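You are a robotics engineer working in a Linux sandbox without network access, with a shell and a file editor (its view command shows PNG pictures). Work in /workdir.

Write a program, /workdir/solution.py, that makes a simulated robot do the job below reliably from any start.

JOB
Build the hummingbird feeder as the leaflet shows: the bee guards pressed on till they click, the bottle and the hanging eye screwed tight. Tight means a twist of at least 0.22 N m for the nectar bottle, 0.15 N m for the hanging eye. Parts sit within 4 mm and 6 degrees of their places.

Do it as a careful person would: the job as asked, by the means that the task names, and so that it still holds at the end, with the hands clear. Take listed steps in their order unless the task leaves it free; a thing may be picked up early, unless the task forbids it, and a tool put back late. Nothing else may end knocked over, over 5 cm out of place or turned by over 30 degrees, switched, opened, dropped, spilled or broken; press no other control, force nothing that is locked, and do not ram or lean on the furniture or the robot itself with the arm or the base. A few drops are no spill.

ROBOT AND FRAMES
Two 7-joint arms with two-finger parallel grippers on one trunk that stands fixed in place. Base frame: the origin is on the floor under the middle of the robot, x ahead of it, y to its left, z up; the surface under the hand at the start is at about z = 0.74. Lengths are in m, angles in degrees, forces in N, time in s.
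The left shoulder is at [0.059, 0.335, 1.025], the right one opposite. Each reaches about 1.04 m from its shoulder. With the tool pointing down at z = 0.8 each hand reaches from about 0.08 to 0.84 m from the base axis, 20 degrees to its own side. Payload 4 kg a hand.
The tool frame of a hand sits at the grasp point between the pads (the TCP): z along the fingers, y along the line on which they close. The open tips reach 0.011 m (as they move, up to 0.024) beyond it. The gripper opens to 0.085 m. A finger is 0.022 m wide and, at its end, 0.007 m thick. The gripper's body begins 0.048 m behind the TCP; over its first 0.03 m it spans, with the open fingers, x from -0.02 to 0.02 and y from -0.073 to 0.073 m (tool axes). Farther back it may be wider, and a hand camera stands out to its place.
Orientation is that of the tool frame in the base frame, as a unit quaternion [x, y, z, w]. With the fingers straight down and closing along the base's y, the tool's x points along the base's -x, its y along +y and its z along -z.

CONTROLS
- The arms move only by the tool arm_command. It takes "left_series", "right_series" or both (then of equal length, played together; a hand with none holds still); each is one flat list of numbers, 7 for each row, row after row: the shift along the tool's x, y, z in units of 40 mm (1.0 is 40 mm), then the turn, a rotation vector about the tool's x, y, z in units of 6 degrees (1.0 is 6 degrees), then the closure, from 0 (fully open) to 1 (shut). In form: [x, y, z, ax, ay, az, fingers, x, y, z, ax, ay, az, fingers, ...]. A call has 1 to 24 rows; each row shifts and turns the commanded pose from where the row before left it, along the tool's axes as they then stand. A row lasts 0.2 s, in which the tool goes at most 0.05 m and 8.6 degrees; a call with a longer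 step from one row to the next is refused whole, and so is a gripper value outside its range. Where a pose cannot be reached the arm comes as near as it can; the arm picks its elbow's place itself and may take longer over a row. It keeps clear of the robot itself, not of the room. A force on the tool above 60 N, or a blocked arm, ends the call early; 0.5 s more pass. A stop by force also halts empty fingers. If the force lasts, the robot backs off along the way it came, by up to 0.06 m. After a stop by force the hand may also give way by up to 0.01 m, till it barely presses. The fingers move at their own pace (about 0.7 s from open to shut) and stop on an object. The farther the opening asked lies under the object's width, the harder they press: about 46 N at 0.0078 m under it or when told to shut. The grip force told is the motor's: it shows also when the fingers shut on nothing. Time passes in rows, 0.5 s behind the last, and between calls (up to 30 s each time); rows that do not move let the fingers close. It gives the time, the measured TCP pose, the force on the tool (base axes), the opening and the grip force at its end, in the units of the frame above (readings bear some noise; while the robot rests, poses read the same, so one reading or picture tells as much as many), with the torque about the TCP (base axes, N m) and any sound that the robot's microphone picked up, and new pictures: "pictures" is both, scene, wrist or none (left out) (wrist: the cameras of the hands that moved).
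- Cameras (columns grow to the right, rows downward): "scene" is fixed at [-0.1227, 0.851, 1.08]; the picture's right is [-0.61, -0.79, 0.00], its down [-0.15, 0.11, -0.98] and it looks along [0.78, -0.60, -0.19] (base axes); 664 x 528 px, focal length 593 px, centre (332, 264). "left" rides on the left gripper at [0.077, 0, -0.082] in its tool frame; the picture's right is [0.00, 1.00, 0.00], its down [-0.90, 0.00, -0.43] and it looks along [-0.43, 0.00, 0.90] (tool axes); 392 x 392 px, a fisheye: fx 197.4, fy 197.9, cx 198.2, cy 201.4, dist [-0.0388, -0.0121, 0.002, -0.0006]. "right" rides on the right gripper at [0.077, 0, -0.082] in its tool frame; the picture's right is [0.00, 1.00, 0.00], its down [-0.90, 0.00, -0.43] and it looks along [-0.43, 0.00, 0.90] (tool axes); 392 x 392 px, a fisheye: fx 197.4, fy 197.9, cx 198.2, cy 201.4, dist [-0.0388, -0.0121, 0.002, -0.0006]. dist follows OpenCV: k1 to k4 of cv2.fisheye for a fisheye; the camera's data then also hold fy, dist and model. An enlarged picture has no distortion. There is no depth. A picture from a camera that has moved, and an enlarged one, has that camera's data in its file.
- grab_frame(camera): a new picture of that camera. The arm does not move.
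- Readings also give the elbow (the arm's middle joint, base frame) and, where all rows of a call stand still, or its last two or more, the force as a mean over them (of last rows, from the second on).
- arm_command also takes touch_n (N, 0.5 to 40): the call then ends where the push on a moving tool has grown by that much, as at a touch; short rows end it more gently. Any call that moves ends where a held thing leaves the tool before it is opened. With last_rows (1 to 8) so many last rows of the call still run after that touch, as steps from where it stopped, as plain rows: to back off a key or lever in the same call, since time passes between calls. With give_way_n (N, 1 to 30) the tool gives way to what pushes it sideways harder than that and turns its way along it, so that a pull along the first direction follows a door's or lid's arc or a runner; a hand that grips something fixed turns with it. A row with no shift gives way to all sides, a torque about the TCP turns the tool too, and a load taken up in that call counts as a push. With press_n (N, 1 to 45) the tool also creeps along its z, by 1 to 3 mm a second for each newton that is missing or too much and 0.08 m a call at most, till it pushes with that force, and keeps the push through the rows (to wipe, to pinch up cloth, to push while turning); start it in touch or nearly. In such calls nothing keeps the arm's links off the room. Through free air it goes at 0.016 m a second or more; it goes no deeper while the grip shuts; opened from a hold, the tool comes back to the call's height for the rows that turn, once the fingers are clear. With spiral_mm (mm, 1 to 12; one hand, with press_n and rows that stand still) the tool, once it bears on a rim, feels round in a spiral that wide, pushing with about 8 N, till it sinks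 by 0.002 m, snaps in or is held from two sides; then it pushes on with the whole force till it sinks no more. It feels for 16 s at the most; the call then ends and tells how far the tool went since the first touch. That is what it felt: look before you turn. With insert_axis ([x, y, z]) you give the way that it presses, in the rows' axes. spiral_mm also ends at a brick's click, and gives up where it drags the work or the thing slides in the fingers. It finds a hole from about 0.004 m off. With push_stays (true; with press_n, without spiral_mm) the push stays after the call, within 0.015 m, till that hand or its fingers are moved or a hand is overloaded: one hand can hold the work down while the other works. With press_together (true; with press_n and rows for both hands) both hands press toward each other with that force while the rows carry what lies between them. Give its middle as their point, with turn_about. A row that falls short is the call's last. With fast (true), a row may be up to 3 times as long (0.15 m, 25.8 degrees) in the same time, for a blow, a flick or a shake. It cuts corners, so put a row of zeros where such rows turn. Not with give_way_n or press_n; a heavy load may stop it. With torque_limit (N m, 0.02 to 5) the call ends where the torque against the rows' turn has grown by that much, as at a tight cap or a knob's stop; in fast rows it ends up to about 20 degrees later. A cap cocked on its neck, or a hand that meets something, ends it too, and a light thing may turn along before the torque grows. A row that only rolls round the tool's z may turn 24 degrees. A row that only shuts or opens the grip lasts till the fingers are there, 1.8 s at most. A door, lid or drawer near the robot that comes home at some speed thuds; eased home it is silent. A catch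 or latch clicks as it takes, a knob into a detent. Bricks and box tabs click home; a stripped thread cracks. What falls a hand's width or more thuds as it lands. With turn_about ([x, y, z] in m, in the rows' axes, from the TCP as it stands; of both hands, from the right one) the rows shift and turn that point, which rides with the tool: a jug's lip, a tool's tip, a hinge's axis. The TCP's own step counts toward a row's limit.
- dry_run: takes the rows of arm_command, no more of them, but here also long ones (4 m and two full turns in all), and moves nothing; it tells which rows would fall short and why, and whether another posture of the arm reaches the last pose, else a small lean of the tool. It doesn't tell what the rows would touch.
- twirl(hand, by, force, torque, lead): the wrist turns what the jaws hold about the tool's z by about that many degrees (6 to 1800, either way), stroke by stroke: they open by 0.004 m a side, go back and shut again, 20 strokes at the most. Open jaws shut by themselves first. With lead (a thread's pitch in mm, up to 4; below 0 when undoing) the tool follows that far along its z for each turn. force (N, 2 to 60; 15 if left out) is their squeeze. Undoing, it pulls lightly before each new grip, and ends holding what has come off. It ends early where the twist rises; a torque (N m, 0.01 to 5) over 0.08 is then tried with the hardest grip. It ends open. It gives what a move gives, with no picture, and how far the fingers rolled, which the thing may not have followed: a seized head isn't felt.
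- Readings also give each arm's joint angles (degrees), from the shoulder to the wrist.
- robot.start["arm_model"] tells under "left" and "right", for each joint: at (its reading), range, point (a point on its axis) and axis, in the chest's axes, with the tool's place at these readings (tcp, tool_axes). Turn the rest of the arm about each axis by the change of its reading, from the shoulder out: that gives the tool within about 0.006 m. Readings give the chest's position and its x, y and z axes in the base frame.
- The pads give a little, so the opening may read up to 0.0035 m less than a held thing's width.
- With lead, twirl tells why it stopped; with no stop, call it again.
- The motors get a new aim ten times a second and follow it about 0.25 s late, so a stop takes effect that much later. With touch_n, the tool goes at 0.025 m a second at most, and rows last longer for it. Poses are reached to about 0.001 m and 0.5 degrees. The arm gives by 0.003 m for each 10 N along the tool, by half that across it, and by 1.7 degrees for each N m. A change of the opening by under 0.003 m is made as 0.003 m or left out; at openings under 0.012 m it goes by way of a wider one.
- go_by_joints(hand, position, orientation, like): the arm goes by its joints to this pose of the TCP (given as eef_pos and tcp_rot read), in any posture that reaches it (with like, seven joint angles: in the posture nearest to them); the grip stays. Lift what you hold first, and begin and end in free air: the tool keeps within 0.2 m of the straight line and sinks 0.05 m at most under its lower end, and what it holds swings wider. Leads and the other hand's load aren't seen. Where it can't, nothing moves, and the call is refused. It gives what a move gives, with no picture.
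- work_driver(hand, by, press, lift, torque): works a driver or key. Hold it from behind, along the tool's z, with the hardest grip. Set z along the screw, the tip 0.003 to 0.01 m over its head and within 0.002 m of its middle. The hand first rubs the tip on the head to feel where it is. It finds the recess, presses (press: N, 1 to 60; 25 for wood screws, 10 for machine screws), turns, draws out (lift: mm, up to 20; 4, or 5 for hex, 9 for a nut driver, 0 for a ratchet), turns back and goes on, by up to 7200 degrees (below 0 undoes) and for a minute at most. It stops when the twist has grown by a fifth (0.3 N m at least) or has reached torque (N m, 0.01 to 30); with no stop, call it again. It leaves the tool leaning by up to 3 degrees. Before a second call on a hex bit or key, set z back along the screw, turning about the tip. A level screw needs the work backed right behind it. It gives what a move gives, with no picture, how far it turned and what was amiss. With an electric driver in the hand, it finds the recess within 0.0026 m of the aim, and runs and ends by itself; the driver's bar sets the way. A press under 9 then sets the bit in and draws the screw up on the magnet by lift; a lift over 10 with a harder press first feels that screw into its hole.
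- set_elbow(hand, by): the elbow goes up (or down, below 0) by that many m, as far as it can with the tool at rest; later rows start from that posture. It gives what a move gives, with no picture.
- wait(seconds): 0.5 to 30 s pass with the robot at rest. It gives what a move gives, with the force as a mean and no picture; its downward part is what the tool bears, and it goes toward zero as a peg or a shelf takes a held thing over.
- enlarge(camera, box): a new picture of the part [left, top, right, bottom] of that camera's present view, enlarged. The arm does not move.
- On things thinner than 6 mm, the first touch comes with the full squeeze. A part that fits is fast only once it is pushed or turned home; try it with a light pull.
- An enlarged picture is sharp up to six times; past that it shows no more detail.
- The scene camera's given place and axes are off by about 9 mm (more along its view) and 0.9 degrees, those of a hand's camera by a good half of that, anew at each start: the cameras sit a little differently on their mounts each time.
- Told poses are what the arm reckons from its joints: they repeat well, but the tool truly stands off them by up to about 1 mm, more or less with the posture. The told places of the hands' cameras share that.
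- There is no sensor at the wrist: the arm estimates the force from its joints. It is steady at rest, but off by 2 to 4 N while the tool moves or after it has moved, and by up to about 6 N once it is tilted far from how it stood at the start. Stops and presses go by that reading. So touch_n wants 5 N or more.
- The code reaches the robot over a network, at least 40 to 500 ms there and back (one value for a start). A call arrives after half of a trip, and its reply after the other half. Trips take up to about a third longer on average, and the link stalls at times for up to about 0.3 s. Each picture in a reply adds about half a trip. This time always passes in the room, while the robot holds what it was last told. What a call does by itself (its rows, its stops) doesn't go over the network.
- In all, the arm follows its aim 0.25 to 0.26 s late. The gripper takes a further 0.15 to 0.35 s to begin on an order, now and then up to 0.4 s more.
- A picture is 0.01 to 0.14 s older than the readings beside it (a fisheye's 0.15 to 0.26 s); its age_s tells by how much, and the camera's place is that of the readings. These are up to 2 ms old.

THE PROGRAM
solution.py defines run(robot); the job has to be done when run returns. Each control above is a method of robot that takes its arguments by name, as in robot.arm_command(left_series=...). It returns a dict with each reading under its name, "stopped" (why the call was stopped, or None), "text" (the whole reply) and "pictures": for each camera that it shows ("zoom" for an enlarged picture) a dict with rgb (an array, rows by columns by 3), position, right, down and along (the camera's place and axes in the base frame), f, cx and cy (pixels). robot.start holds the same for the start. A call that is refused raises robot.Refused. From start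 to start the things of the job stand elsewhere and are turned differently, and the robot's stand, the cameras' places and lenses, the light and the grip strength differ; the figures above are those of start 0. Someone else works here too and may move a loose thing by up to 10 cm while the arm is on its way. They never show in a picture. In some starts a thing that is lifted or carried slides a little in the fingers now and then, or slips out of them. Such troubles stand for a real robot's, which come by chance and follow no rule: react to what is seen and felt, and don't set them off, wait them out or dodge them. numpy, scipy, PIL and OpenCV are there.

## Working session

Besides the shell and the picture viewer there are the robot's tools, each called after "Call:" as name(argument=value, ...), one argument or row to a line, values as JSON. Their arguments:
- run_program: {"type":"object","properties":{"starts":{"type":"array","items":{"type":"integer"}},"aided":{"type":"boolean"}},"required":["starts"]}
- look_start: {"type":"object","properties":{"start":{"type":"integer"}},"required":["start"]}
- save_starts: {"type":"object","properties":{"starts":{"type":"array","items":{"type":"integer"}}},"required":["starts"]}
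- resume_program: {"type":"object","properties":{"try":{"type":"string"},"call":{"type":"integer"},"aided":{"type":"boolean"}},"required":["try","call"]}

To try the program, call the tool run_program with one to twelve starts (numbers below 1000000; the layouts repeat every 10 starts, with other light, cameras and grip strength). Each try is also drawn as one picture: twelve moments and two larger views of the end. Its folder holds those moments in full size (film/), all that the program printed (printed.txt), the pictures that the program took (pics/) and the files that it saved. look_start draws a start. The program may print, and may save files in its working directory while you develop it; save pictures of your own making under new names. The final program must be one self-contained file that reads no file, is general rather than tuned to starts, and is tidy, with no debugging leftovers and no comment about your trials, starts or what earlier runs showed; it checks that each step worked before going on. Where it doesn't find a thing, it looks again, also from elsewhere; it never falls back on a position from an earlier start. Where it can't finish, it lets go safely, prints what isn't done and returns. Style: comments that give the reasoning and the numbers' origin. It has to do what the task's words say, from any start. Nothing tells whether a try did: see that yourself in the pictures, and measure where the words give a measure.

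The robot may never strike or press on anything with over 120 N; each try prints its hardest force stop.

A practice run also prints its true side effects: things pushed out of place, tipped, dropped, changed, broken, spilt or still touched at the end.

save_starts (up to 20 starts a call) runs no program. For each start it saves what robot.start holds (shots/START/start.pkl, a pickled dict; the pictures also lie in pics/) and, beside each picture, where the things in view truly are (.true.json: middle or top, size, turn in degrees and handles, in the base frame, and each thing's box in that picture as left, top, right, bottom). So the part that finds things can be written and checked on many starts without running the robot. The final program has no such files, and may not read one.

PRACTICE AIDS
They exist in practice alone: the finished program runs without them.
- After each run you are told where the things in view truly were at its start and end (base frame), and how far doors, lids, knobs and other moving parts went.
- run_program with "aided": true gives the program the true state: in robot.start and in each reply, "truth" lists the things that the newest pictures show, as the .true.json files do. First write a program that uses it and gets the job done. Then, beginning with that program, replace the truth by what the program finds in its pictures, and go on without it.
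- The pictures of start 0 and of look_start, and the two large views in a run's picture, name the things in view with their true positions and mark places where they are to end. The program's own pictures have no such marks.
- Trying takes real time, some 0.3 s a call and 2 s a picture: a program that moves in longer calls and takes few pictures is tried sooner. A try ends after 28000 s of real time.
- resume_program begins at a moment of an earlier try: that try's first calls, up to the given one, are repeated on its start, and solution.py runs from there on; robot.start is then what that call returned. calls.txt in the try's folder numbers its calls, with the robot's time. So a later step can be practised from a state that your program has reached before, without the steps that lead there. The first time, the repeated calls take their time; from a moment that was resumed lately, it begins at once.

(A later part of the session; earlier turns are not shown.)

```bash
cd /workdir && cat dev/vt.py dev/t_det.py truth.py; cat dev/data.py
```

```text
import sys;sys.path.insert(0,'/workdir/dev')
from data import *
exec(''.join(open(f).read() for f in sorted(glob.glob('/workdir/src/[1234]_*.py'))))
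import time
def mkview(f,mount=np.zeros(6)):
    d=load(f);v=View(d['pic'],Pose(d['p'],d['R']),d['w'],np.array(mount));v.d=d;return v
def truthof(v,name):
    T=[t for t in v.d['truth'] if t['name']==name]
    return min(T,key=lambda t:np.linalg.norm(v.project(np.array(t['centre']))-196))
def draw(v,items,k=2,text=''):
    im=cv2.resize(v.picture['rgb'],None,fx=k,fy=k,interpolation=cv2.INTER_CUBIC)
    hid=cv2.resize(v.hidden,None,fx=k,fy=k,interpolation=cv2.INTER_NEAREST)
    cs,_=cv2.findContours(hid,cv2.RETR_LIST,cv2.CHAIN_APPROX_NONE);cv2.drawContours(im,cs,-1,(255,0,255),1)
    for shape,pose in items:
        for c in outline(v,shape,pose,3.0):
            for u in c.pixels: cv2.circle(im,tuple(int(x) for x in (u+0.5)*k*16-8),12,(0,255,255) if c.colour!='shade' else (0,120,255),-1,cv2.LINE_AA,4)
    cv2.putText(im,text,(4,18),0,0.3*k,(255,255,255),1)
    return im
def sheet(ims,cols,out='/tmp/m1.png',w=None):
    if w: ims=[cv2.resize(i,(w,w),interpolation=cv2.INTER_AREA) for i in ims]
    ims=list(ims)
    while len(ims)%cols: ims.append(np.zeros_like(ims[0]))
    Image.fromarray(np.vstack([np.hstack(ims[i:i+cols]) for i in range(0,len(ims),cols)])).save(out)
import sys;sys.path.insert(0,'/workdir/dev')
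from vt import *
import truth
M=pickle.load(open('dev/mounts2.pkl','rb'));ims=[]
NAME={'flower':'feeder flower'}
for s in map(int,sys.argv[1:]):
    R=Room();t0=time.process_time();V=[]
    for f in files(f'011_start{s}','sv_'):
        h=load(f)['hand'];V.append(mkview(f,M.get((s,h),np.zeros(6))))
    for v in V: R.chart(v)
    t1=time.process_time()
    for v in sorted(V,key=lambda v:v.lens is not None): R.notice(v)
    T=truth.things(s%10);out=[]
    for p in R.parts:
        n=NAME.get(p.kind.name,p.kind.name);t=min([t for t in T if t['name']==n],key=lambda t:apart(t['centre'],p.middle));e=apart(t['centre'],p.middle)*1e3
        dy=''
        if p.pose.lean>20: dy='/%.0f,%.0f'%(p.pose.lean,nearest(azimuth(p.pose.axis)-t['yaw']-(180 if n=='nectar bottle' else -90),0))
        elif p.kind.shape.period: dy='/%.0f'%nearest(p.pose.yaw-t['yaw']+18,0,72)
        out.append(f"{n.split()[-1][:3]}{e:.0f}{dy}")
    print(s,len(R.parts),[h for h in('left','right') if (s,h) in M],'%.1f %.1f'%(t1-t0,time.process_time()-t1),' '.join(sorted(out)))
    H=R.relief(0.005,R.parts);im=cv2.applyColorMap(np.clip(np.sqrt((H-TABLE+1e-6)/0.3)*255,0,255).astype(np.uint8),cv2.COLORMAP_JET)[::-1,::-1,::-1].copy();im[R.top[::-1,::-1]==0]//=3;ims.append(im)
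sheet(ims,3)
import json,pickle,numpy as np
def things(i):
    T={}
    for c in ['scene','left','right']:
        for t in json.load(open(f'shots/{i}/pics/000_{c}.true.json'))['things']:
            T[(t['name'],tuple(t['centre']))]=t
    return [T[k] for k in sorted(T)]
import glob,pickle,numpy as np
from PIL import Image
from scipy.spatial.transform import Rotation as Rot
def load(f):
    d=pickle.load(open(f[:-4]+'.pkl','rb'));d['pic']['rgb']=np.array(Image.open(f).convert('RGB'));d['file']=f
    h=d['hand']
    if h in('left','right'):
        r=d['read'];d['p']=np.array(r[h+'_eef_pos']);d['R']=Rot.from_quat(r[h+'_tcp_rot']).as_matrix();d['w']=r[h+'_opening']
    return d
def files(run,pat='*'): return sorted(glob.glob(f'runs/{run}/0*{pat}*.png'))
```

```bash
cd /workdir && sed -i "1s#.*#import sys;sys.path[:0]=['/workdir/dev','/workdir']#" dev/t_det.py && python3 dev/t_det.py 40 41 42 43 44 45 46 47 48 49
```

```text
40 12 ['right'] 0.2 0.9 bot13/90,-1 flo5/-1 flo6/-1 flo6/1 flo8/-0 flo8/0 gua139/155,-67 gua5 gua7 gua8 gua9 moa9
41 16 ['left', 'right'] 0.5 3.3 bas8/-1 bot9/90,0 eye7/105,3 flo12/1 flo3/0 flo4/0 flo4/1 flo5/1 flo9/3 gua12 gua13 gua13 gua16 gua4 moa4 rin9/0
42 17 ['left', 'right'] 0.5 3.2 bot3/90,-0 eye3/105,-5 flo13/-2 flo4/-1 flo46/-23 flo5/0 flo6/-0 flo8/-0 gua10 gua3 gua4 gua461/90,174 gua5 gua516/155,-174 gua8 moa7 rin5/-0
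43 15 ['left', 'right'] 0.5 2.5 bas4/-1 bot7/90,1 eye5/105,1 flo2/-1 flo3/-1 flo3/0 flo4/1 flo6/0 gua2 gua2 gua3 gua3 gua3 moa7 rin3/0
44 15 ['left', 'right'] 0.4 3.5 bas2/-0 bot4/90,0 eye4/105,-0 flo2/0 flo3/1 flo4/1 flo4/1 flo5/0 gua2 gua3 gua3 gua3 gua3 moa4 rin6/0
45 14 ['left', 'right'] 0.3 2.9 bas3/0 bot8/90,-0 eye6/105,4 flo2/1 flo3/3 flo5/-0 flo6/-1 flo7/-0 gua4 gua6 gua6 gua7 gua7 moa6
46 16 ['left', 'right'] 0.3 2.2 bas3/-1 bot3/90,0 eye5/105,3 flo3/-0 flo4/0 flo4/0 flo4/1 flo5/-1 gas3 gua2 gua3 gua3 gua3 gua4 moa4 rin3/1
47 15 ['left', 'right'] 0.3 2.9 bas1/0 bot1/90,0 eye3/105,4 flo2/-1 flo2/0 flo2/1 flo4/-1 flo4/0 gua1 gua2 gua2 gua3 gua3 moa2 rin4/-0
48 13 ['right'] 0.1 0.6 bas5/29 bot5/90,1 eye2/105,2 flo1/0 flo2/1 flo3/0 flo4/-0 gua1 gua1 gua2 gua2 gua2 moa2
49 13 ['right'] 0.1 0.7 bas6/-18 bot5/90,1 eye3/105,3 flo1/-0 flo2/-1 flo2/-1 flo3/2 gua1 gua3 gua3 gua3 gua6 moa4
```

```bash
cd /workdir && cat dev/core0.py dev/explib.py dev/explib2.py dev/explib3.py dev/exp6.py dev/exp7.py
```

```text
import numpy as np, time, pickle, cv2
from PIL import Image
from scipy.spatial.transform import Rotation as Rot
def rot(axis,deg): return Rot.from_euler(axis,deg,degrees=True).as_matrix()
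DOWN=np.diag([1.,-1,-1])
def aim(psi,tilt=0,roll=0): return rot('z',psi)@rot('x',roll)@rot('y',-tilt)@DOWN
SH={'left':np.array([0.059,0.335,1.025]),'right':np.array([0.059,-0.335,1.025])}
def heading(h,p): return np.degrees(np.arctan2(p[1]-SH[h][1],p[0]-SH[h][0]))
def tip(w): return 0.0104+np.sqrt(0.05715**2-(w/2-0.0049)**2)-0.043
class B:
    def __init__(s,robot):
        s.robot=robot;s.r=robot.start;s.n=0;s.log=[];s.truth=robot.start.get('truth');s.t0=time.time();s.cmd={h:s.pose(h) for h in SH};s.out=open('log.txt','w');s.scene=robot.start.get('pictures',{}).get('scene')
        s.g={h:(0 if s.r[h+'_opening']>0.084 else 1-s.r[h+'_opening']/0.0852 if s.r[h+'_finger_force']<5 else 1) for h in SH}
    def pose(s,h): return np.array(s.r[h+'_eef_pos']),Rot.from_quat(s.r[h+'_tcp_rot']).as_matrix()
    def call(s,name,**k):
        r=getattr(s.robot,name)(**k)
        if 'clock' in r: s.r=r
        if r.get('truth'): s.truth=r['truth']
        return r
    def tell(s,h,tag=''):
        r=s.r
        known=('clock','left_','right_','chest')
        extra=[l for l in r['text'].split('\n') if not l.startswith(known) and 'joints allow' not in l and 'stops so far' not in l]
        p,R=s.pose(h);e=np.round((p-s.cmd[h][0])*1000,1).tolist();a=np.round(np.degrees(Rot.from_matrix(R@s.cmd[h][1].T).as_rotvec()),1).tolist()
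        s.say(f"[{r['clock']:.1f}] {tag} {h[0]} p={r[h+'_eef_pos']} e={e} {a} F={r[h+'_wrist_force']} T={r[h+'_torque']} w={r[h+'_opening']} gf={r[h+'_finger_force']} q7={r[h+'_joint angles'][6]}".replace(', ',','),r['stopped'] or '',extra or '')
    def say(s,*a): print(*a,file=s.out,flush=True)
    def play(s,h,rows,**k):
        r=s.call('arm_command',**{h+'_series':[float(x) for x in np.ravel(rows)]},**k)
        p,R=s.cmd[h]
        for row in rows: p=p+R@np.array(row[:3])*0.04;R=R@Rot.from_rotvec(np.radians(6)*np.array(row[3:6])).as_matrix()
        s.cmd[h]=(p,R)
        if r['stopped'] or 'press_n' in k or 'out of reach' in r['text']: s.cmd[h]=s.pose(h)
        return r
    def show(s,*names):
        for t in s.truth:
            if t['name'] in names: s.say('   TRUE',t['name'],t['centre'],t['yaw'],t['tilt'],t['foot_top_z'])
    def rows(s,h,way,g,step=0.048,turn=8.4):
        p0,R0=s.cmd[h];rows=[]
        for p1,R1 in way:
            p1=np.array(p1,float);rv=Rot.from_matrix(R0.T@R1).as_rotvec()
            n=int(np.ceil(max(np.linalg.norm(p1-p0)/step,np.degrees(np.linalg.norm(rv))/turn,1)))
            for i in range(n):
                Ri=R0@Rot.from_rotvec(rv*i/n).as_matrix()
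                rows.append(list(Ri.T@(p1-p0)/n/0.04)+list(np.degrees(rv)/n/6)+[g])
            p0,R0=p1,R1
        return rows
    def move(s,h,*way,w=None,tag='',step=0.048,turn=8.4,**k):
        if w is not None: s.g[h]=float(np.clip(1-w/0.0855,0,1))
        if k.get('fast'): step,turn=step*2,turn*2.5
        rows=s.rows(h,way,s.g[h],step,turn)
        for i in range(0,len(rows),24):
            r=s.play(h,rows[i:i+24],**k)
            if r['stopped']: break
        s.tell(h,tag);return r
    def raw(s,h,rows,tag='',**k):
        r=s.play(h,[list(row)+[s.g[h]] for row in rows],**k);s.tell(h,tag);return r
    def grip(s,h,w,tag='grip'):
        s.g[h]=float(np.clip(1-w/0.0855,0,1));return s.raw(h,[[0]*6],tag)
    def keep(s,name,pic,h=None):
        s.n+=1;fn=f'{s.n:03d}_{name}'
        Image.fromarray(pic['rgb']).save(fn+'.png')
        pickle.dump(dict(pic={a:b for a,b in pic.items() if a!='rgb'},hand=h,truth=s.truth,read={a:b for a,b in s.r.items() if a not in('pictures','truth','arm_model')}),open(fn+'.pkl','wb'))
    def fish(s,h,name):
        s.keep(name,s.call('grab_frame',camera=h)['pictures'][h],h)
    def tile(s,h,u,v,half,name):
        P=np.array([[u-half,v],[u+half,v],[u,v-half],[u,v+half]])
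        r=np.linalg.norm(P,axis=1)+1e-9;t=np.arctan(r);td=t*(1-0.0388*t**2-0.0121*t**4+0.002*t**6-0.0006*t**8)
        Q=P*(td/r)[:,None]*[197.4,197.9]+[198.2,201.4]
        box=[Q[0,0],Q[2,1],Q[1,0],Q[3,1]]
        p=s.call('enlarge',camera=h,box=[int(round(np.clip(x,0,392))) for x in box])['pictures']['zoom'];s.keep(name,p,h);return p
    def zoom(s,h,X,rad,name):
        if h=='scene':
            c=s.scene;d=np.array(X)-c['position'];z=d@c['along'];u=c['cx']+c['f']*(d@c['right'])/z;v=c['cy']+c['f']*(d@c['down'])/z;k=c['f']*rad/z
            try:
                p=s.call('enlarge',camera='scene',box=[int(u-k*1.25),int(v-k),int(u+k*1.25),int(v+k)])['pictures']['zoom'];s.keep(name,p,h)
            except s.robot.Refused as e: print(e)
            return
        p,R=s.pose(h);C=p+R@[0.077,0,-0.082];A=R@np.array([[0,1,0],[-0.9026,0,-0.4305],[-0.4305,0,0.9026]]).T
        d=A.T@(np.array(X)-C);return s.tile(h,d[0]/d[2],d[1]/d[2],rad*np.linalg.norm(d)/d[2]**2,name)
    def find(s,name,near=None):
        T=[t for t in s.truth if t['name']==name]
        if near is not None: T.sort(key=lambda t:np.linalg.norm(np.array(t['centre'][:2])-near[:2]))
        return T[0]
    def home(s,h,p,R,like):
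        r=s.call('go_by_joints',hand=h,position=[float(x) for x in p],orientation=[float(x) for x in Rot.from_matrix(R).as_quat()],like=like);s.cmd[h]=(np.array(p,float),R);s.tell(h,'joints')

UP=np.array([0,0,1.])
def unit(a): return np.array([np.cos(np.radians(a)),np.sin(np.radians(a)),0])
def near(a,ref,per): return ref+(a-ref+per/2)%per-per/2
def tcp(xy,ztip,R,w):
    # the tool point for which the pads' lowest corner is at ztip and the pad centre line passes xy 5 mm above it
    low=abs(R[2,0])*0.011
    T=np.array([xy[0],xy[1],0.74+ztip+low])
    return T-R[:,2]*tip(w)
def over(b,h,p,R,z=0.86,**k):
    p0,R0=b.cmd[h];way=[]
    if p0[2]<z-0.01: way.append(([p0[0],p0[1],z],R0))
    way.append(([p[0],p[1],max(z,p[2])],R))
    if p[2]<z: way.append((p,R))
    return b.move(h,*way,**k)
def pick(b,h,p,R,w0,w1,name,X,rad,hov=0.05):
    over(b,h,p+UP*hov,R,w=w0,tag='hover '+name);b.zoom(h,X,rad,name+'_hover')
    b.move(h,(p,R),step=0.02,tag='down');b.grip(h,w1);b.zoom(h,X,rad,name+'_grip');b.show(name)
    b.move(h,(p+UP*0.03,R),step=0.02,tag='lift')

def wrist(h,p,R):
    S=SH[h];v=p-0.3095*R[:,2]-S;d=np.linalg.norm(v);u=v/d
    n=np.cross(UP,u);n/=np.linalg.norm(n)
    B_=np.arccos(np.clip((0.3144**2+d*d-0.4208**2)/(2*0.3144*d),-1,1))
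    f=u*np.cos(B_)+np.cross(n,u)*np.sin(B_);z=R[:,2]
    a=np.cross(f,z);j6=np.degrees(np.arctan2(np.linalg.norm(a),f@z));a/=np.linalg.norm(a)
    j5=np.degrees(np.arctan2(np.cross(n,a)@f,n@a))
    y=-R[:,1];j7=np.degrees(np.arctan2(np.cross(a,y)@z,a@y))
    return d,j5,j6,j7
def split(h,p,R):
    z=R[:,2];ax=np.cross(-UP,z);s=np.linalg.norm(ax);v=ax*np.arctan2(s,-z[2])/max(s,1e-9)
    M=Rot.from_rotvec(-v).as_matrix()@R;psi=np.degrees(np.arctan2(M[1,0],M[0,0]))
    return v,near(psi,heading(h,p-0.3095*z)-wrist(h,p,R)[3],360)
def sweep(b,h,*way,**k):
    p0,R0=b.cmd[h];out=[]
    for p1,R1 in way:
        p1=np.array(p1,float);v0,s0=split(h,p0,R0);v1,s1=split(h,p1,R1)
        n=int(np.ceil(max(np.linalg.norm(p1-p0)/0.047,np.hypot(s1-s0,np.degrees(np.linalg.norm(v1-v0)))/8,1)))
        for t in np.arange(1,n+1)/n: out.append((p0+(p1-p0)*t,Rot.from_rotvec(v0+(v1-v0)*t).as_matrix()@aim(s0+(s1-s0)*t)))
        p0,R0=p1,R1
    r=b.move(h,*out,**k);b.say('    model',np.round(wrist(h,p0,R0),2),'true',r[h+'_joint angles']);return r
def over(b,h,p,R,z=0.86,**k):
    p0,R0=b.cmd[h];way=[]
    if p0[2]<z-0.01: way.append(([p0[0],p0[1],z],R0))
    way.append(([p[0],p[1],max(z,p[2])],R))
    if p[2]<z: way.append((p,R))
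    return sweep(b,h,*way,**k)
def best_stand(h,spot,rel,t):
    out=[]
    for psi in range(0,360,10):
        R=aim(psi,t);p=np.array([spot[0],spot[1],0.74])+R@rel;d,j5,j6,j7=wrist(h,p,R)
        out.append((min((0.72-d)*500,110-abs(j5),j6-15,112-j6,160-abs(j7)),psi))
    return max(out)
def posts(B_,r=0.046): return [np.array(B_['centre'])*[1,1,0]+r*unit(B_['yaw']-18+72*k)+UP*0.794 for k in range(5)]
def do_ring(b,h='left'):
    Bs=b.find('feeder base');Rg=b.find('perch ring');c=np.array(Rg['centre']);cb=np.array(Bs['centre'])
    az=near(Rg['yaw']+18,230,72);R=aim(az-270);p=tcp(c+0.098*unit(az),0.003,R,0.008)
    pick(b,h,p,R,0.022,0,'perch ring',c,0.12)
    b.zoom(h,c+UP*0.03,0.12,'ring_held');b.show('perch ring');b.zoom('scene',c,0.14,'ring_scene')
    az2=near(Bs['yaw']+18,az,72);R=aim(az2-270);p=tcp(cb+0.098*unit(az2),0.008,R,0.008)
    over(b,h,p+UP*0.06,R,z=0.87,tag='over base');b.zoom(h,cb,0.12,'ring_over');b.show('perch ring')
    b.move(h,(p-UP*0.002,R),touch_n=6,tag='lower');b.zoom('scene',cb,0.14,'ring_scene');b.show('perch ring','feeder base')
    b.grip(h,0.02);b.move(h,(p+UP*0.08,R),tag='up');b.zoom(h,cb,0.12,'ring_on');b.show('perch ring','feeder base')
def do_gasket(b,h='left',w=0.037):
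    Bs=b.find('feeder base');G=b.find('gasket');c=np.array(G['centre']);cb=np.array(Bs['centre'])
    R=aim(0);p=tcp(c,0.001,R,0.04)
    pick(b,h,p,R,0.055,w,'gasket',c,0.035)
    p=tcp(cb,0.032,R,0.04);over(b,h,p+UP*0.03,R,tag='over');b.zoom(h,cb+UP*0.03,0.04,'gasket_over');b.show('gasket')
    b.move(h,(p,R),touch_n=5,tag='lower');b.zoom(h,cb,0.04,'gasket_low');b.show('gasket')
    b.grip(h,0.047);b.move(h,(p+UP*0.06,R),tag='up');b.zoom(h,cb,0.08,'gasket_on');b.show('gasket','feeder base')
def do_flower(b,F,k,h='left',off=(0,0,0)):
    Bs=b.find('feeder base');c=np.array(F['centre']);P=posts(Bs)[k]
    R=aim(near(F['yaw'],0,36));p=tcp(c,0.005,R,0.03)
    pick(b,h,p,R,0.045,0.028,'feeder flower',c+UP*0.007,0.028)
    b.zoom(h,c+UP*0.037,0.028,'flower_held');c2=np.array(b.find('feeder flower',c)['centre']);d=(c2-c)*[1,1,0]
    p=tcp(P-d+off,0.035,R,0.03);over(b,h,p+UP*0.032,R,tag='over');b.zoom(h,P+UP*0.008,0.035,'flower_over');b.say('post',P,b.find('feeder flower',P))
    b.move(h,(p,R),touch_n=5,tag='lower');b.zoom(h,P,0.035,'flower_low');b.say(b.find('feeder flower',P))
    b.grip(h,0.038);b.move(h,(p+UP*0.05,R),tag='up');b.zoom(h,P,0.035,'flower_on');b.say(b.find('feeder flower',P));b.show('feeder base')
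def do_guard(b,G,k,h='left',off=(0,0,0)):
    Bs=b.find('feeder base');c=np.array(G['centre']);P=posts(Bs)[k]
    R=aim(0);p=tcp(c,0.003,R,0.016)
    pick(b,h,p,R,0.03,0,'bee guard',c,0.02)
    p=tcp(P+off,0.047,R,0.016);over(b,h,p+UP*0.02,R,tag='over');b.zoom(h,P+UP*0.005,0.025,'guard_over');b.say('post',P,b.find('bee guard',P))
    b.move(h,(p,R),touch_n=5,step=0.003,tag='lower');b.zoom(h,P,0.025,'guard_low');b.say(b.find('bee guard',P))
    for i in range(9):
        r=b.raw(h,[[0,0,0.05,0,0,0]],'push')
        if r[h+'_wrist_force'][2]>48 or r['stopped'] or 'snap' in r['text']: break
    b.zoom(h,P,0.025,'guard_pushed');b.say(b.find('bee guard',P))
    b.move(h,(b.pose(h)[0],R),tag='relax')
    b.grip(h,0.025);b.move(h,(p+UP*0.05,R),tag='up');b.zoom(h,P,0.035,'guard_on');b.say(b.find('bee guard',P));b.show('feeder base')
def stand_bottle(b,h,spot,t=45):
    T=b.find('nectar bottle');c=np.array(T['centre']);a=unit(T['yaw']+180);psi=near(T['yaw'],heading(h,c),360)
    R=aim(psi,t);p=c+a*0.005-R[:,2]*0.005
    pick(b,h,p,R,0.08,0.052,'nectar bottle',c,0.09,hov=0.08)
    b.zoom(h,c+UP*0.03,0.09,'bottle_held');b.show('nectar bottle')
    R2=aim(psi,t-90);M=R2@R.T;foot=c-a*0.0725
    m,psi2=best_stand(h,spot,R.T@(p-foot)*0,t-90);b.say('stand',m,psi2);R3=aim(psi2,t-90);M=R3@R.T
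    q=np.array([spot[0],spot[1],0.74])+M@(p-foot)
    sweep(b,h,(p+UP*0.12,R),(q+UP*0.07,R3),(q+UP*0.02,R3),tag='upright');b.zoom(h,q-UP*0.01,0.09,'bottle_upright');b.show('nectar bottle');b.zoom('scene',q,0.2,'scene')
    b.move(h,(q-UP*0.005,R3),touch_n=5,tag='lower');b.grip(h,0.08);p,R=b.cmd[h];b.move(h,(p-R[:,2]*0.07,R),tag='back');b.zoom(h,q,0.09,'bottle_stands');b.show('nectar bottle')
def meanT(b,h,n=3):
    T=[];F=[]
    for i in range(n):
        r=b.call('wait',seconds=0.5);T.append(r[h+'_torque']);F.append(r[h+'_mean force'])
    b.say('   T',[t[2] for t in T],np.round(np.mean(F,0),1))
def bottle_on(b,h,psi=0):
    b.fish(h,'all');T=b.find('nectar bottle');c=np.array(T['centre']);cb=np.array(b.find('feeder base')['centre'])
    R=aim(psi);p=np.array([c[0],c[1],0.74+0.103])
    over(b,h,p+UP*0.07,R,z=0.92,w=0.078,tag='hover');b.zoom(h,c+UP*0.03,0.06,'bottle_top')
    b.move(h,(p,R),step=0.02,tag='down');b.grip(h,0.0);b.zoom(h,c,0.07,'bottle_grip');b.show('nectar bottle')
    d=(np.array(b.find('nectar bottle')['centre'])-c)*[1,1,0]
    q=np.array([cb[0],cb[1],0.74+0.103+0.05])-d
    over(b,h,q+UP*0.008,R,z=0.92,tag='over');b.zoom(h,cb+UP*0.05,0.06,'bottle_over');b.show('nectar bottle','feeder base')
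    b.move(h,(q-UP*0.02,R),touch_n=5,step=0.003,tag='lower');b.zoom('scene',cb+UP*0.05,0.08,'scene');b.show('nectar bottle','feeder base')
def stand_eye(b,h,spot,t=57):
    b.fish(h,'all');E=b.find('hanging eye');c=np.array(E['centre']);a=unit(E['yaw']-90);psi=near(E['yaw']+90,heading(h,c),360)
    ax=a*np.cos(np.radians(15))-UP*np.sin(np.radians(15));rc=c+ax*0.006;foot=c-ax*0.0225
    over(b,h,[c[0],c[1],0.82],aim(psi,10),z=0.9,w=0.05,tag='look');b.zoom(h,c,0.035,'eye_look')
    R=aim(psi,t);corner=rc*[1,1,0]+UP*0.7408-a*0.0027;p=corner+R[:,0]*0.011-R[:,2]*tip(0.033)
    sweep(b,h,(p+UP*0.03,R),tag='hover');b.zoom(h,c,0.035,'eye_hover')
    b.move(h,(p,R),step=0.01,tag='down');b.grip(h,0.038);b.grip(h,0.026);b.zoom(h,c,0.035,'eye_grip');b.show('hanging eye');b.zoom('scene',p,0.12,'scene')
    m,psi2=best_stand(h,spot,np.zeros(3),t-105);b.say('stand',m,psi2);R3=aim(psi2,t-105);M=R3@R.T;b.eyepsi=psi2+90
    q=np.array([spot[0],spot[1],0.74])+M@(p-foot)
    sweep(b,h,(p+UP*0.1,R),(q+UP*0.09,R3),(q+UP*0.01,R3),tag='upright');b.zoom(h,[spot[0],spot[1],0.77],0.035,'eye_upright');b.show('hanging eye');b.zoom('scene',q,0.12,'scene')
    b.move(h,(q-UP*0.005,R3),touch_n=5,step=0.003,tag='lower');b.show('hanging eye');b.grip(h,0.05);p,R=b.cmd[h];b.move(h,(p-R[:,2]*0.05,R),(p-R[:,2]*0.05+UP*0.05,R),tag='back');b.zoom(h,[spot[0],spot[1],0.76],0.035,'eye_stands');b.show('hanging eye')
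def do_gasket(b,h='left',psi=0):
    b.fish(h,'all');c=np.array(b.find('gasket')['centre']);cb=np.array(b.find('feeder base')['centre'])
    R=aim(psi);off=R[:,1]*0.0139;p=tcp(c+off,0.0015,R,0.01)
    over(b,h,p+UP*0.03,R,w=0.02,tag='hover');b.zoom(h,c,0.035,'gasket_hover')
    b.move(h,(p,R),step=0.02,tag='down');b.grip(h,0.008);b.move(h,(p+UP*0.03,R),tag='lift');b.zoom(h,c+UP*0.03,0.035,'gasket_held')
    c=np.array(b.find('gasket')['centre']);q=p+(cb-c)*[1,1,0]+UP*0.047
    over(b,h,q+UP*0.012,R,z=0.86,tag='over');b.zoom(h,cb+UP*0.03,0.04,'gasket_over')
    b.move(h,(q,R),touch_n=5,step=0.003,tag='lower');b.grip(h,0.018);b.move(h,(q+UP*0.04,R),tag='up');b.zoom(h,cb,0.05,'gasket_on');b.show('gasket','feeder base')
def bottle_on(b,h,psi=0):
    b.fish(h,'all');T=b.find('nectar bottle');c=np.array(T['centre']);cb=np.array(b.find('feeder base')['centre'])
    R=aim(psi);p=np.array([c[0],c[1],0.74+0.109])
    over(b,h,p+UP*0.07,R,z=0.92,w=0.078,tag='hover');b.zoom(h,c+UP*0.03,0.06,'bottle_top')
    b.move(h,(p,R),step=0.02,tag='down');b.grip(h,0.0);b.zoom(h,c,0.07,'bottle_grip');b.show('nectar bottle')
    d=(np.array(b.find('nectar bottle')['centre'])-c)*[1,1,0]
    q=np.array([cb[0],cb[1],0.74+0.109+0.05])-d
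    over(b,h,q+UP*0.008,R,z=0.92,tag='over');b.zoom(h,cb+UP*0.05,0.06,'bottle_over');b.show('nectar bottle','feeder base')
    b.move(h,(q-UP*0.02,R),touch_n=5,step=0.003,tag='lower');b.zoom('scene',cb+UP*0.05,0.08,'scene');b.show('nectar bottle','feeder base')
def screw(b,h,name,stroke,lead,wopen,press,limit,nmax=8):
    n=int(round(stroke/22.5));da=stroke/n
    for i in range(nmax):
        r=b.call('wait',seconds=0.5);z0=r[h+'_eef_pos'][2]
        b.raw(h,[[0,0,press*0.0003/0.04/2,0,0,0]]*2,'press')
        r=b.raw(h,[[0,0,lead*da/360/0.04,0,0,da/6]]*n,'screw',torque_limit=limit);meanT(b,h,2)
        b.zoom('scene',b.find(name)['centre'],0.08,'scene');b.show(name,'feeder base','nectar bottle')
        if r['stopped']: return True
        p,R=b.cmd[h];b.move(h,([p[0],p[1],b.pose(h)[0][2]],R),tag='relax')
        b.grip(h,wopen);b.raw(h,[[0,0,0,0,0,-da/6]]*n,'back');b.grip(h,0)
def ramp(b,h,name,press,top,step=2,n=40):
    b.raw(h,[[0,0,press*0.0003/0.04/2,0,0,0]]*2,'press')
    for i in range(n):
        r=b.raw(h,[[0,0,0,0,0,step/6]],'ramp')
        if i%5==4: b.fish(h,'ramp');b.show(name,'feeder base')
        if 'heard' in r['text'] or r[h+'_torque'][2]>top: break
    b.zoom('scene',b.find(name)['centre'],0.08,'scene');b.show(name,'feeder base','nectar bottle')
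def let_go(b,h,w):
    p,R=b.cmd[h];b.move(h,([p[0],p[1],b.pose(h)[0][2]],R),tag='relax');b.grip(h,w);p,R=b.cmd[h];b.move(h,(p+UP*0.07,R),tag='up')
def do_moat(b,h,psi=0):
    b.fish(h,'all');c=np.array(b.find('ant moat')['centre']);T=b.find('nectar bottle');cb=np.array(T['centre']);top=T['foot_top_z'][1]
    R=aim(psi);p=tcp(c,0.005,R,0.054)
    p0,R0=b.cmd[h];sweep(b,h,([c[0],c[1],p0[2]],R),w=0.07);pick(b,h,p,R,0.07,0.051,'ant moat',c,0.05)
    b.move(h,([c[0],c[1],0.97],R),tag='up');b.zoom(h,[c[0],c[1],0.955],0.05,'moat_held');c2=np.array(b.find('ant moat')['centre'])
    q=p+(cb-c2)*[1,1,0]+UP*(top-0.74)
    b.move(h,(q+UP*0.012,R),tag='over');b.zoom(h,[cb[0],cb[1],top],0.05,'moat_over');b.show('ant moat','nectar bottle')
    b.move(h,(q-UP*0.04,R),touch_n=5,step=0.004,tag='lower');b.zoom(h,[cb[0],cb[1],top-0.02],0.05,'moat_low');b.show('ant moat','nectar bottle')
    let_go(b,h,0.07);b.zoom(h,[cb[0],cb[1],top-0.02],0.05,'moat_on');b.show('ant moat','nectar bottle')
def eye_on(b,h,ztip):
    b.fish(h,'all');E=b.find('hanging eye');c=np.array(E['centre']);b.say(E)
    p0,R0=b.cmd[h];sweep(b,h,([c[0],c[1],p0[2]],aim(0)),w=0.04);b.fish(h,'all');E=b.find('hanging eye');c=np.array(E['centre'])
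    psi=near(b.eyepsi,60,180);R=aim(psi);w=0.022 if ztip<0.01 else 0.006;p=tcp(c,ztip,R,w)
    pick(b,h,p,R,0.04,0,'hanging eye',c,0.04)
    b.move(h,([c[0],c[1],1.0],R),tag='up');b.zoom(h,[c[0],c[1],0.98],0.04,'eye_held');c2=np.array(b.find('hanging eye')['centre']);b.show('hanging eye')
    T=b.find('nectar bottle');cb=np.array(T['centre']);top=T['foot_top_z'][1]
    q=p+(cb-c2)*[1,1,0]+UP*(top-0.74)
    b.move(h,(q+UP*0.01,R),tag='over');b.zoom(h,[cb[0],cb[1],top],0.04,'eye_over');b.show('hanging eye','nectar bottle')
    b.move(h,(q-UP*0.015,R),touch_n=5,step=0.003,tag='lower');b.zoom(h,[cb[0],cb[1],top],0.04,'eye_low');b.show('hanging eye','nectar bottle')
def tau(b):
    r=b.r;d=np.array(r['right_eef_pos'])-b.axis
    return -(r['right_torque'][2]+np.cross(d,r['right_wrist_force'])[2])-b.t0_
def hold(b,k,t=70):
    h='right';Bs=b.find('feeder base');P=posts(Bs)[k];b.axis=np.array(Bs['centre']);az=Bs['yaw']-18+72*k+180
    R=aim(az,t);corner=P*[1,1,0]+UP*(0.74+0.0465)+unit(az)*0.005;p=corner+R[:,0]*0.011-R[:,2]*tip(0.016)
    pre=p-R[:,2]*0.06+UP*0.06;d,j5,j6,j7=wrist(h,pre,R);b.say('hold model',d,j5,j6,j7)
    if abs(j5)>90: j5,j6,j7=near(j5+180,0,360),-j6,near(j7+180,0,360)
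    b.home(h,pre,R,[float(-heading(h,pre-0.3095*R[:,2])),45,0,85,float(j5),float(j6),float(j7)]);b.say(b.r['right_joint angles'])
    b.move(h,(p-R[:,2]*0.04,R),w=0.028,tag='pre');b.zoom(h,P,0.06,'hold_pre');b.move(h,(p,R),step=0.015,tag='in');b.grip(h,0);b.zoom(h,P,0.06,'hold');b.zoom('scene',P,0.15,'scene');b.show('feeder base')
    b.say(b.r['right_joint angles']);b.t0_=0;b.t0_=tau(b)
def turn(b,h,deg,lead,tag,**k):
    n=int(np.ceil(abs(deg)/23));da=deg/n
    r=b.play(h,[[0,0,lead*da/360/0.04,0,0,da/6,b.g[h]]]*n,**k);b.tot+=deg
    ex=[l for l in r['text'].split('\n') if 'heard' in l or 'reach' in l or 'other arm' in l]
    e=np.degrees(Rot.from_matrix(b.pose(h)[1]@b.cmd[h][1].T).as_rotvec())[2]
    b.say(f"{r['clock']:.1f} {tag} tot {b.tot:.0f} tau {tau(b):.3f} RF {r['right_wrist_force']} RT {r['right_torque'][2]} LT {r['left_torque'][2]} LF {r['left_wrist_force']} lag {e:.2f} z {r['left_eef_pos'][2]} q7 {r['left_joint angles'][6]}",r['stopped'] or '',ex or '')
    return r
def regrip(b,h,deg,w,press,wg=0):
    n=int(np.ceil(deg/23));p,R=b.cmd[h];dz=(p[2]-b.pose(h)[0][2])/0.04;go=1-w/0.0855;gc=1-wg/0.0855
    b.play(h,[[0,0,dz,0,0,0,gc]]+[[0,0,0,0,0,0,go]]+[[0,0,0,0,0,-deg/n/6,go]]*n+[[0,0,0,0,0,0,go],[0,0,0,0,0,0,gc],[0,0,press/0.04,0,0,0,gc]]);b.g[h]=gc
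    b.tell(h,'regrip');b.say('   tau',tau(b))
def screw2(b,h,name,stroke,lead,w,free,step,fine,top):
    b.tot=0;b.raw(h,[[0,0,0.003/0.04,0,0,0]],'press');b.say('   tau',tau(b))
    for i in range(free):
        turn(b,h,stroke,lead,'stroke');b.zoom('scene',b.find(name)['centre'],0.12,'scene');b.show(name,'feeder base');regrip(b,h,stroke,w,0.003)
    used=0;t0=tau(b)
    for i in range(90):
        s=fine if tau(b)-t0>0.06 else step
        r=turn(b,h,s,lead,'ramp');used+=s
        if 'heard' in r['text'] or tau(b)>top or r['stopped']: break
        if used>=stroke+20:
            b.fish(h,'ramp');b.show(name,'feeder base');regrip(b,h,stroke,w,0.003);used-=stroke
    b.zoom('scene',b.find(name)['centre'],0.12,'scene');b.show(name,'feeder base','nectar bottle')
    if 'heard' in r['text']:
        for i in range(3): turn(b,h,fine*2,lead,'after')
    turn(b,h,-2,0,'unload')
def run(robot):
    b=B(robot);h='left';var={593.4:0,697.3:1,697.6:2}.get(b.scene['f'],3);b.say('var',var,b.scene['f'])
    b.home(h,[0.5,0.3,0.98],aim(0,0),[0,20,0,95,0,65,0])
    sweep(b,'right',([0.35,-0.5,1.0],aim(-20,0)))
    do_gasket(b)
    sweep(b,h,([0.52,0.27,0.95],aim(0,0)))
    b.fish(h,'all');stand_bottle(b,h,[0.57,0.36])
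    sweep(b,h,([0.5,0.15,0.97],aim(0,0)));b.fish(h,'all')
    do_flower(b,b.find('feeder flower',[0.585,0.01]),2);b.fish(h,'all');do_guard(b,b.find('bee guard',[0.51,0.224]),2)
    if var>=2:
        sweep(b,h,([0.55,0.05,0.99],aim(0,0)));stand_eye(b,h,[0.53,0.45])
    sweep(b,h,([0.52,0.27,0.97],aim(0,0)))
    bottle_on(b,h,psi=[120,125,115,120][var]) if var%2==0 else bottle_on2(b,h)
    hold(b,2)
    screw2(b,h,'nectar bottle',240,0.003,0.068,2,15,2 if var%2 else 3,3.0 if var<2 else 0.5)
    let_go(b,h,0.075)
    if var<2: return
    sweep(b,h,(b.cmd[h][0]+UP*0.02,aim(0,0)));b.grip('right',0.028);p,R=b.cmd['right'];b.move('right',(p-R[:,2]*0.05,R),(p-R[:,2]*0.05+[-0.15,-0.3,0.1],R))
    sweep(b,h,([0.66,0.1,0.97],aim(0,0)))
    do_moat(b,h)
    sweep(b,h,([0.53,0.4,1.0],aim(0,0)))
    eye_on(b,h,0.018 if var%2==0 else 0.003)
    hold(b,2)
    screw2(b,h,'hanging eye',180,0.001,0.042,6,20,2,2.5)
    let_go(b,h,0.042)
def bottle_on2(b,h):
    b.fish(h,'all');T=b.find('nectar bottle');c=np.array(T['centre']);cb=np.array(b.find('feeder base')['centre'])
    R=aim(10);p=np.array([c[0],c[1],0.74+0.109])
    over(b,h,p+UP*0.07,R,z=0.92,w=0.078,tag='hover')
    b.move(h,(p,R),step=0.02,tag='down');b.grip(h,0.0);b.zoom(h,c,0.07,'bottle_grip');b.show('nectar bottle')
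    q=np.array([cb[0],cb[1],0.74+0.109+0.05]);R=aim(120)
    over(b,h,q+UP*0.008,R,z=0.92,tag='over');b.zoom(h,cb+UP*0.05,0.06,'bottle_over');b.show('nectar bottle','feeder base')
    b.move(h,(q-UP*0.02,R),touch_n=5,step=0.003,tag='lower');b.zoom('scene',cb+UP*0.05,0.08,'scene');b.show('nectar bottle','feeder base')
class Abort(Exception): pass
def chk(b,h,r):
    if 'out of reach' in r['text'] or (r['stopped'] and 'asked' not in r['stopped']): b.say('ABORT');raise Abort()
def dist(h,c): return np.hypot(c[0]-SH[h][0],c[1]-SH[h][1])
def tcp2(xy,z,R,w):
    # pad end edge passes over xy; lowest corner at height z
    t=np.arcsin(abs(R[2,0]));u=-np.sign(R[2,0])*min(0.007,0.012*t)
    return np.array([xy[0],xy[1],z+(0.011-abs(u))*np.sin(t)])-R[:,0]*u-R[:,2]*tip(w)
def look(b,h,X,psi,tilt,d,rad,name,off=(0,0),z=None):
    R=aim(psi,tilt);A=R@np.array([[0,1,0],[-0.9026,0,-0.4305],[-0.4305,0,0.9026]]).T
    p=np.array(X)-A@[off[0],off[1],d]-R@[0.077,0,-0.082]
    r=over(b,h,p,R,z=z or 0.83,tag=name);chk(b,h,r)
    b.zoom(h,X,rad,name)
def nearest(b,name,xy,skip=()):
    T=[t for t in b.all if t['name']==name and not any(t is s for s in skip)]
    return min(T,key=lambda t:np.hypot(t['centre'][0]-xy[0],t['centre'][1]-xy[1]))
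def calib(b,h,xy):
    F=nearest(b,'feeder flower',xy);X=np.array(F['centre']);hd=heading(h,X)
    for psi,t,d,off in [(0,25,0.2,(0.08,-0.03)),(-85,0,0.2,(0,0)),(0,0,0.19,(-0.07,0)),(85,0,0.2,(0,0)),(0,35,0.19,(0,0))]:
        try: look(b,h,X,hd+psi,t,d,0.035,'cal',off)
        except Abort: pass
def hovers(b,h):
    for name,rad,d in [('hanging eye',0.045,0.2),('ant moat',0.05,0.2),('nectar bottle',0.11,0.24),('gasket',0.045,0.2),('bee guard',0.04,0.2)]:
        T=nearest(b,name,SH[h]+[0.5,0,0]);c=np.array(T['centre'])
        if min(SH,key=lambda k:dist(k,c))!=h: continue
        look(b,h,c,heading(h,c),25,d,rad,'top '+name,z=0.87);b.zoom(h,c,0.13,'wide '+name)
def put(b,h,T,P,tilt,w0,w1,wr,zt,zfoot,psi,psi2,name):
    c=np.array(T['centre']);R=aim(psi,tilt);p=tcp2(c,0.74+zt,R,wr)
    r=over(b,h,p+UP*0.035,R,w=w0,tag='hover '+name);chk(b,h,r);b.zoom(h,c,0.04,name+'_hover')
    c=np.array(b.find(T['name'],c)['centre']);p=tcp2(c,0.74+zt,R,wr)
    b.move(h,(p,R),step=0.02,tag='down');b.grip(h,w1);b.zoom(h,c,0.03,name+'_grip')
    if b.r[h+'_opening']<wr-0.005: raise Abort()
    R2=aim(psi2,tilt);q=tcp2(P,zfoot+zt,R2,wr);back=-unit(psi2)*0.022
    r=over(b,h,q+back+UP*0.003,R2,z=0.84,tag='before');chk(b,h,r);b.zoom(h,np.array(P)+back/2,0.04,name+'_before')
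    b.say('  true',b.find(T['name'],P+back),b.find('feeder base'))
    q=q-(b.pose(h)[0]-b.cmd[h][0])*[1,1,0]
    b.move(h,(q,R2),tag='over');b.zoom(h,P,0.03,name+'_over')
    return q,R2
def run(robot):
    b=B(robot);seen={}
    try:
        for h,ys in (('right',(-0.2,)),('left',(0.42,0.14))):
            b.home(h,[0.5,ys[0],1.04],aim(0,25),[0,10,0,90,0,55,0])
            for y in ys:
                if y!=ys[0]: b.move(h,([0.5,y,1.04],aim(0,25)))
                b.fish(h,'sv_fish')
                for t in b.truth: seen[(t['name'],round(t['centre'][0],2),round(t['centre'][1],2))]=t
                for u in (-0.33,0.33):
                    for v in (-0.1,-0.75): b.tile(h,u,v,0.38,'sv_tile')
            b.all=list(seen.values())
            calib(b,h,SH[h]+[0.5,-0.1 if h=='left' else 0.1,0]);hovers(b,h)
            if h=='right': sweep(b,h,(b.cmd[h][0]+UP*0.05,b.cmd[h][1]),([0.35,-0.5,1.0],aim(-20,0)))
        h='left';Bs=nearest(b,'feeder base',[0,0]);cb=np.array(Bs['centre']);Rg=nearest(b,'perch ring',[0,0]);c=np.array(Rg['centre'])
        look(b,h,cb,heading(h,cb),25,0.22,0.1,'top base',z=0.87);look(b,h,c,heading(h,c),25,0.24,0.13,'top ring',z=0.87)
        do_ring(b);do_gasket(b,psi=0)
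        b.fish(h,'all');Bs=b.find('feeder base');ks=np.argsort([dist(h,P) for P in posts(Bs)]);used=[]
        for k,tilt in zip(ks,(0,30,20)):
            b.fish(h,'all');P=posts(b.find('feeder base'))[k];F=nearest(b,'feeder flower',SH[h],used);used.append(F);c=F['centre']
            tilt=max(tilt,np.clip((dist(h,c)-0.68)*250,0,40),np.clip((dist(h,P)-0.68)*250,0,40))
            q,R=put(b,h,F,P,tilt,0.045,0.028,0.03,0.004,0.797,near(F['yaw'],heading(h,c),36),heading(h,P),'flower')
            b.move(h,(q-UP*0.023,R),touch_n=5,tag='lower')
            if b.pose(h)[0][2]>q[2]-0.012:
                b.raw(h,[[0]*6],'spiral',press_n=8,spiral_mm=3,insert_axis=[float(x) for x in R.T@-UP])
            b.grip(h,0.038);b.move(h,(q+UP*0.012,R),tag='up');b.zoom(h,P-UP*0.01,0.035,'flower_on');b.say(b.find('feeder flower',P))
        for i,(k,tilt) in enumerate(zip(ks,(0,30,15))):
            b.fish(h,'all');P=posts(b.find('feeder base'))[k];G=nearest(b,'bee guard',SH[h],used);used.append(G);c=G['centre']
            tilt=max(tilt,np.clip((dist(h,c)-0.68)*250,0,40),np.clip((dist(h,P)-0.68)*250,0,40))
            q,R=put(b,h,G,P,tilt,0.03,0,0.016,0.003,0.797,heading(h,c),heading(h,P),'guard');down=[float(x) for x in R.T@-UP]
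            b.move(h,(q-UP*0.016,R),touch_n=5,step=0.004,tag='lower');b.say('  sank',round(q[2]-b.pose(h)[0][2],4))
            if i==0:
                for j in range(9):
                    r=b.raw(h,[list(np.array(down)*0.1)+[0,0,0]],'push')
                    if r[h+'_wrist_force'][2]>48 or r['stopped'] or 'snap' in r['text']: break
            else: b.raw(h,[[0]*6],'spiral',press_n=45 if i==1 else 8,spiral_mm=3,insert_axis=down)
            b.say('  sank',round(q[2]-b.pose(h)[0][2],4))
            b.move(h,(b.pose(h)[0],R),tag='relax');b.grip(h,0.025);b.move(h,(q+UP*0.018,R),tag='up');b.zoom(h,P,0.035,'guard_on');b.say(b.find('bee guard',P),b.find('feeder base'))
            if i!=1:
                P=np.array(b.find('bee guard',P)['centre']);R=aim(heading(h,P),tilt);q=tcp2(P,0.803,R,0.0)
                b.move(h,(q+UP*0.005,R),(q,R),w=0,tag='above');b.move(h,(q-UP*0.04,R),touch_n=40,step=0.005,tag='top press')
                b.move(h,(q+UP*0.025,R),w=0.025,tag='up');b.zoom(h,P,0.035,'guard_on2');b.say(b.find('bee guard',P),b.find('feeder base'))
        cb=np.array(b.find('feeder base')['centre']);look(b,h,cb,heading(h,cb),25,0.24,0.12,'top feeder',z=0.87)
    except Abort: pass
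```

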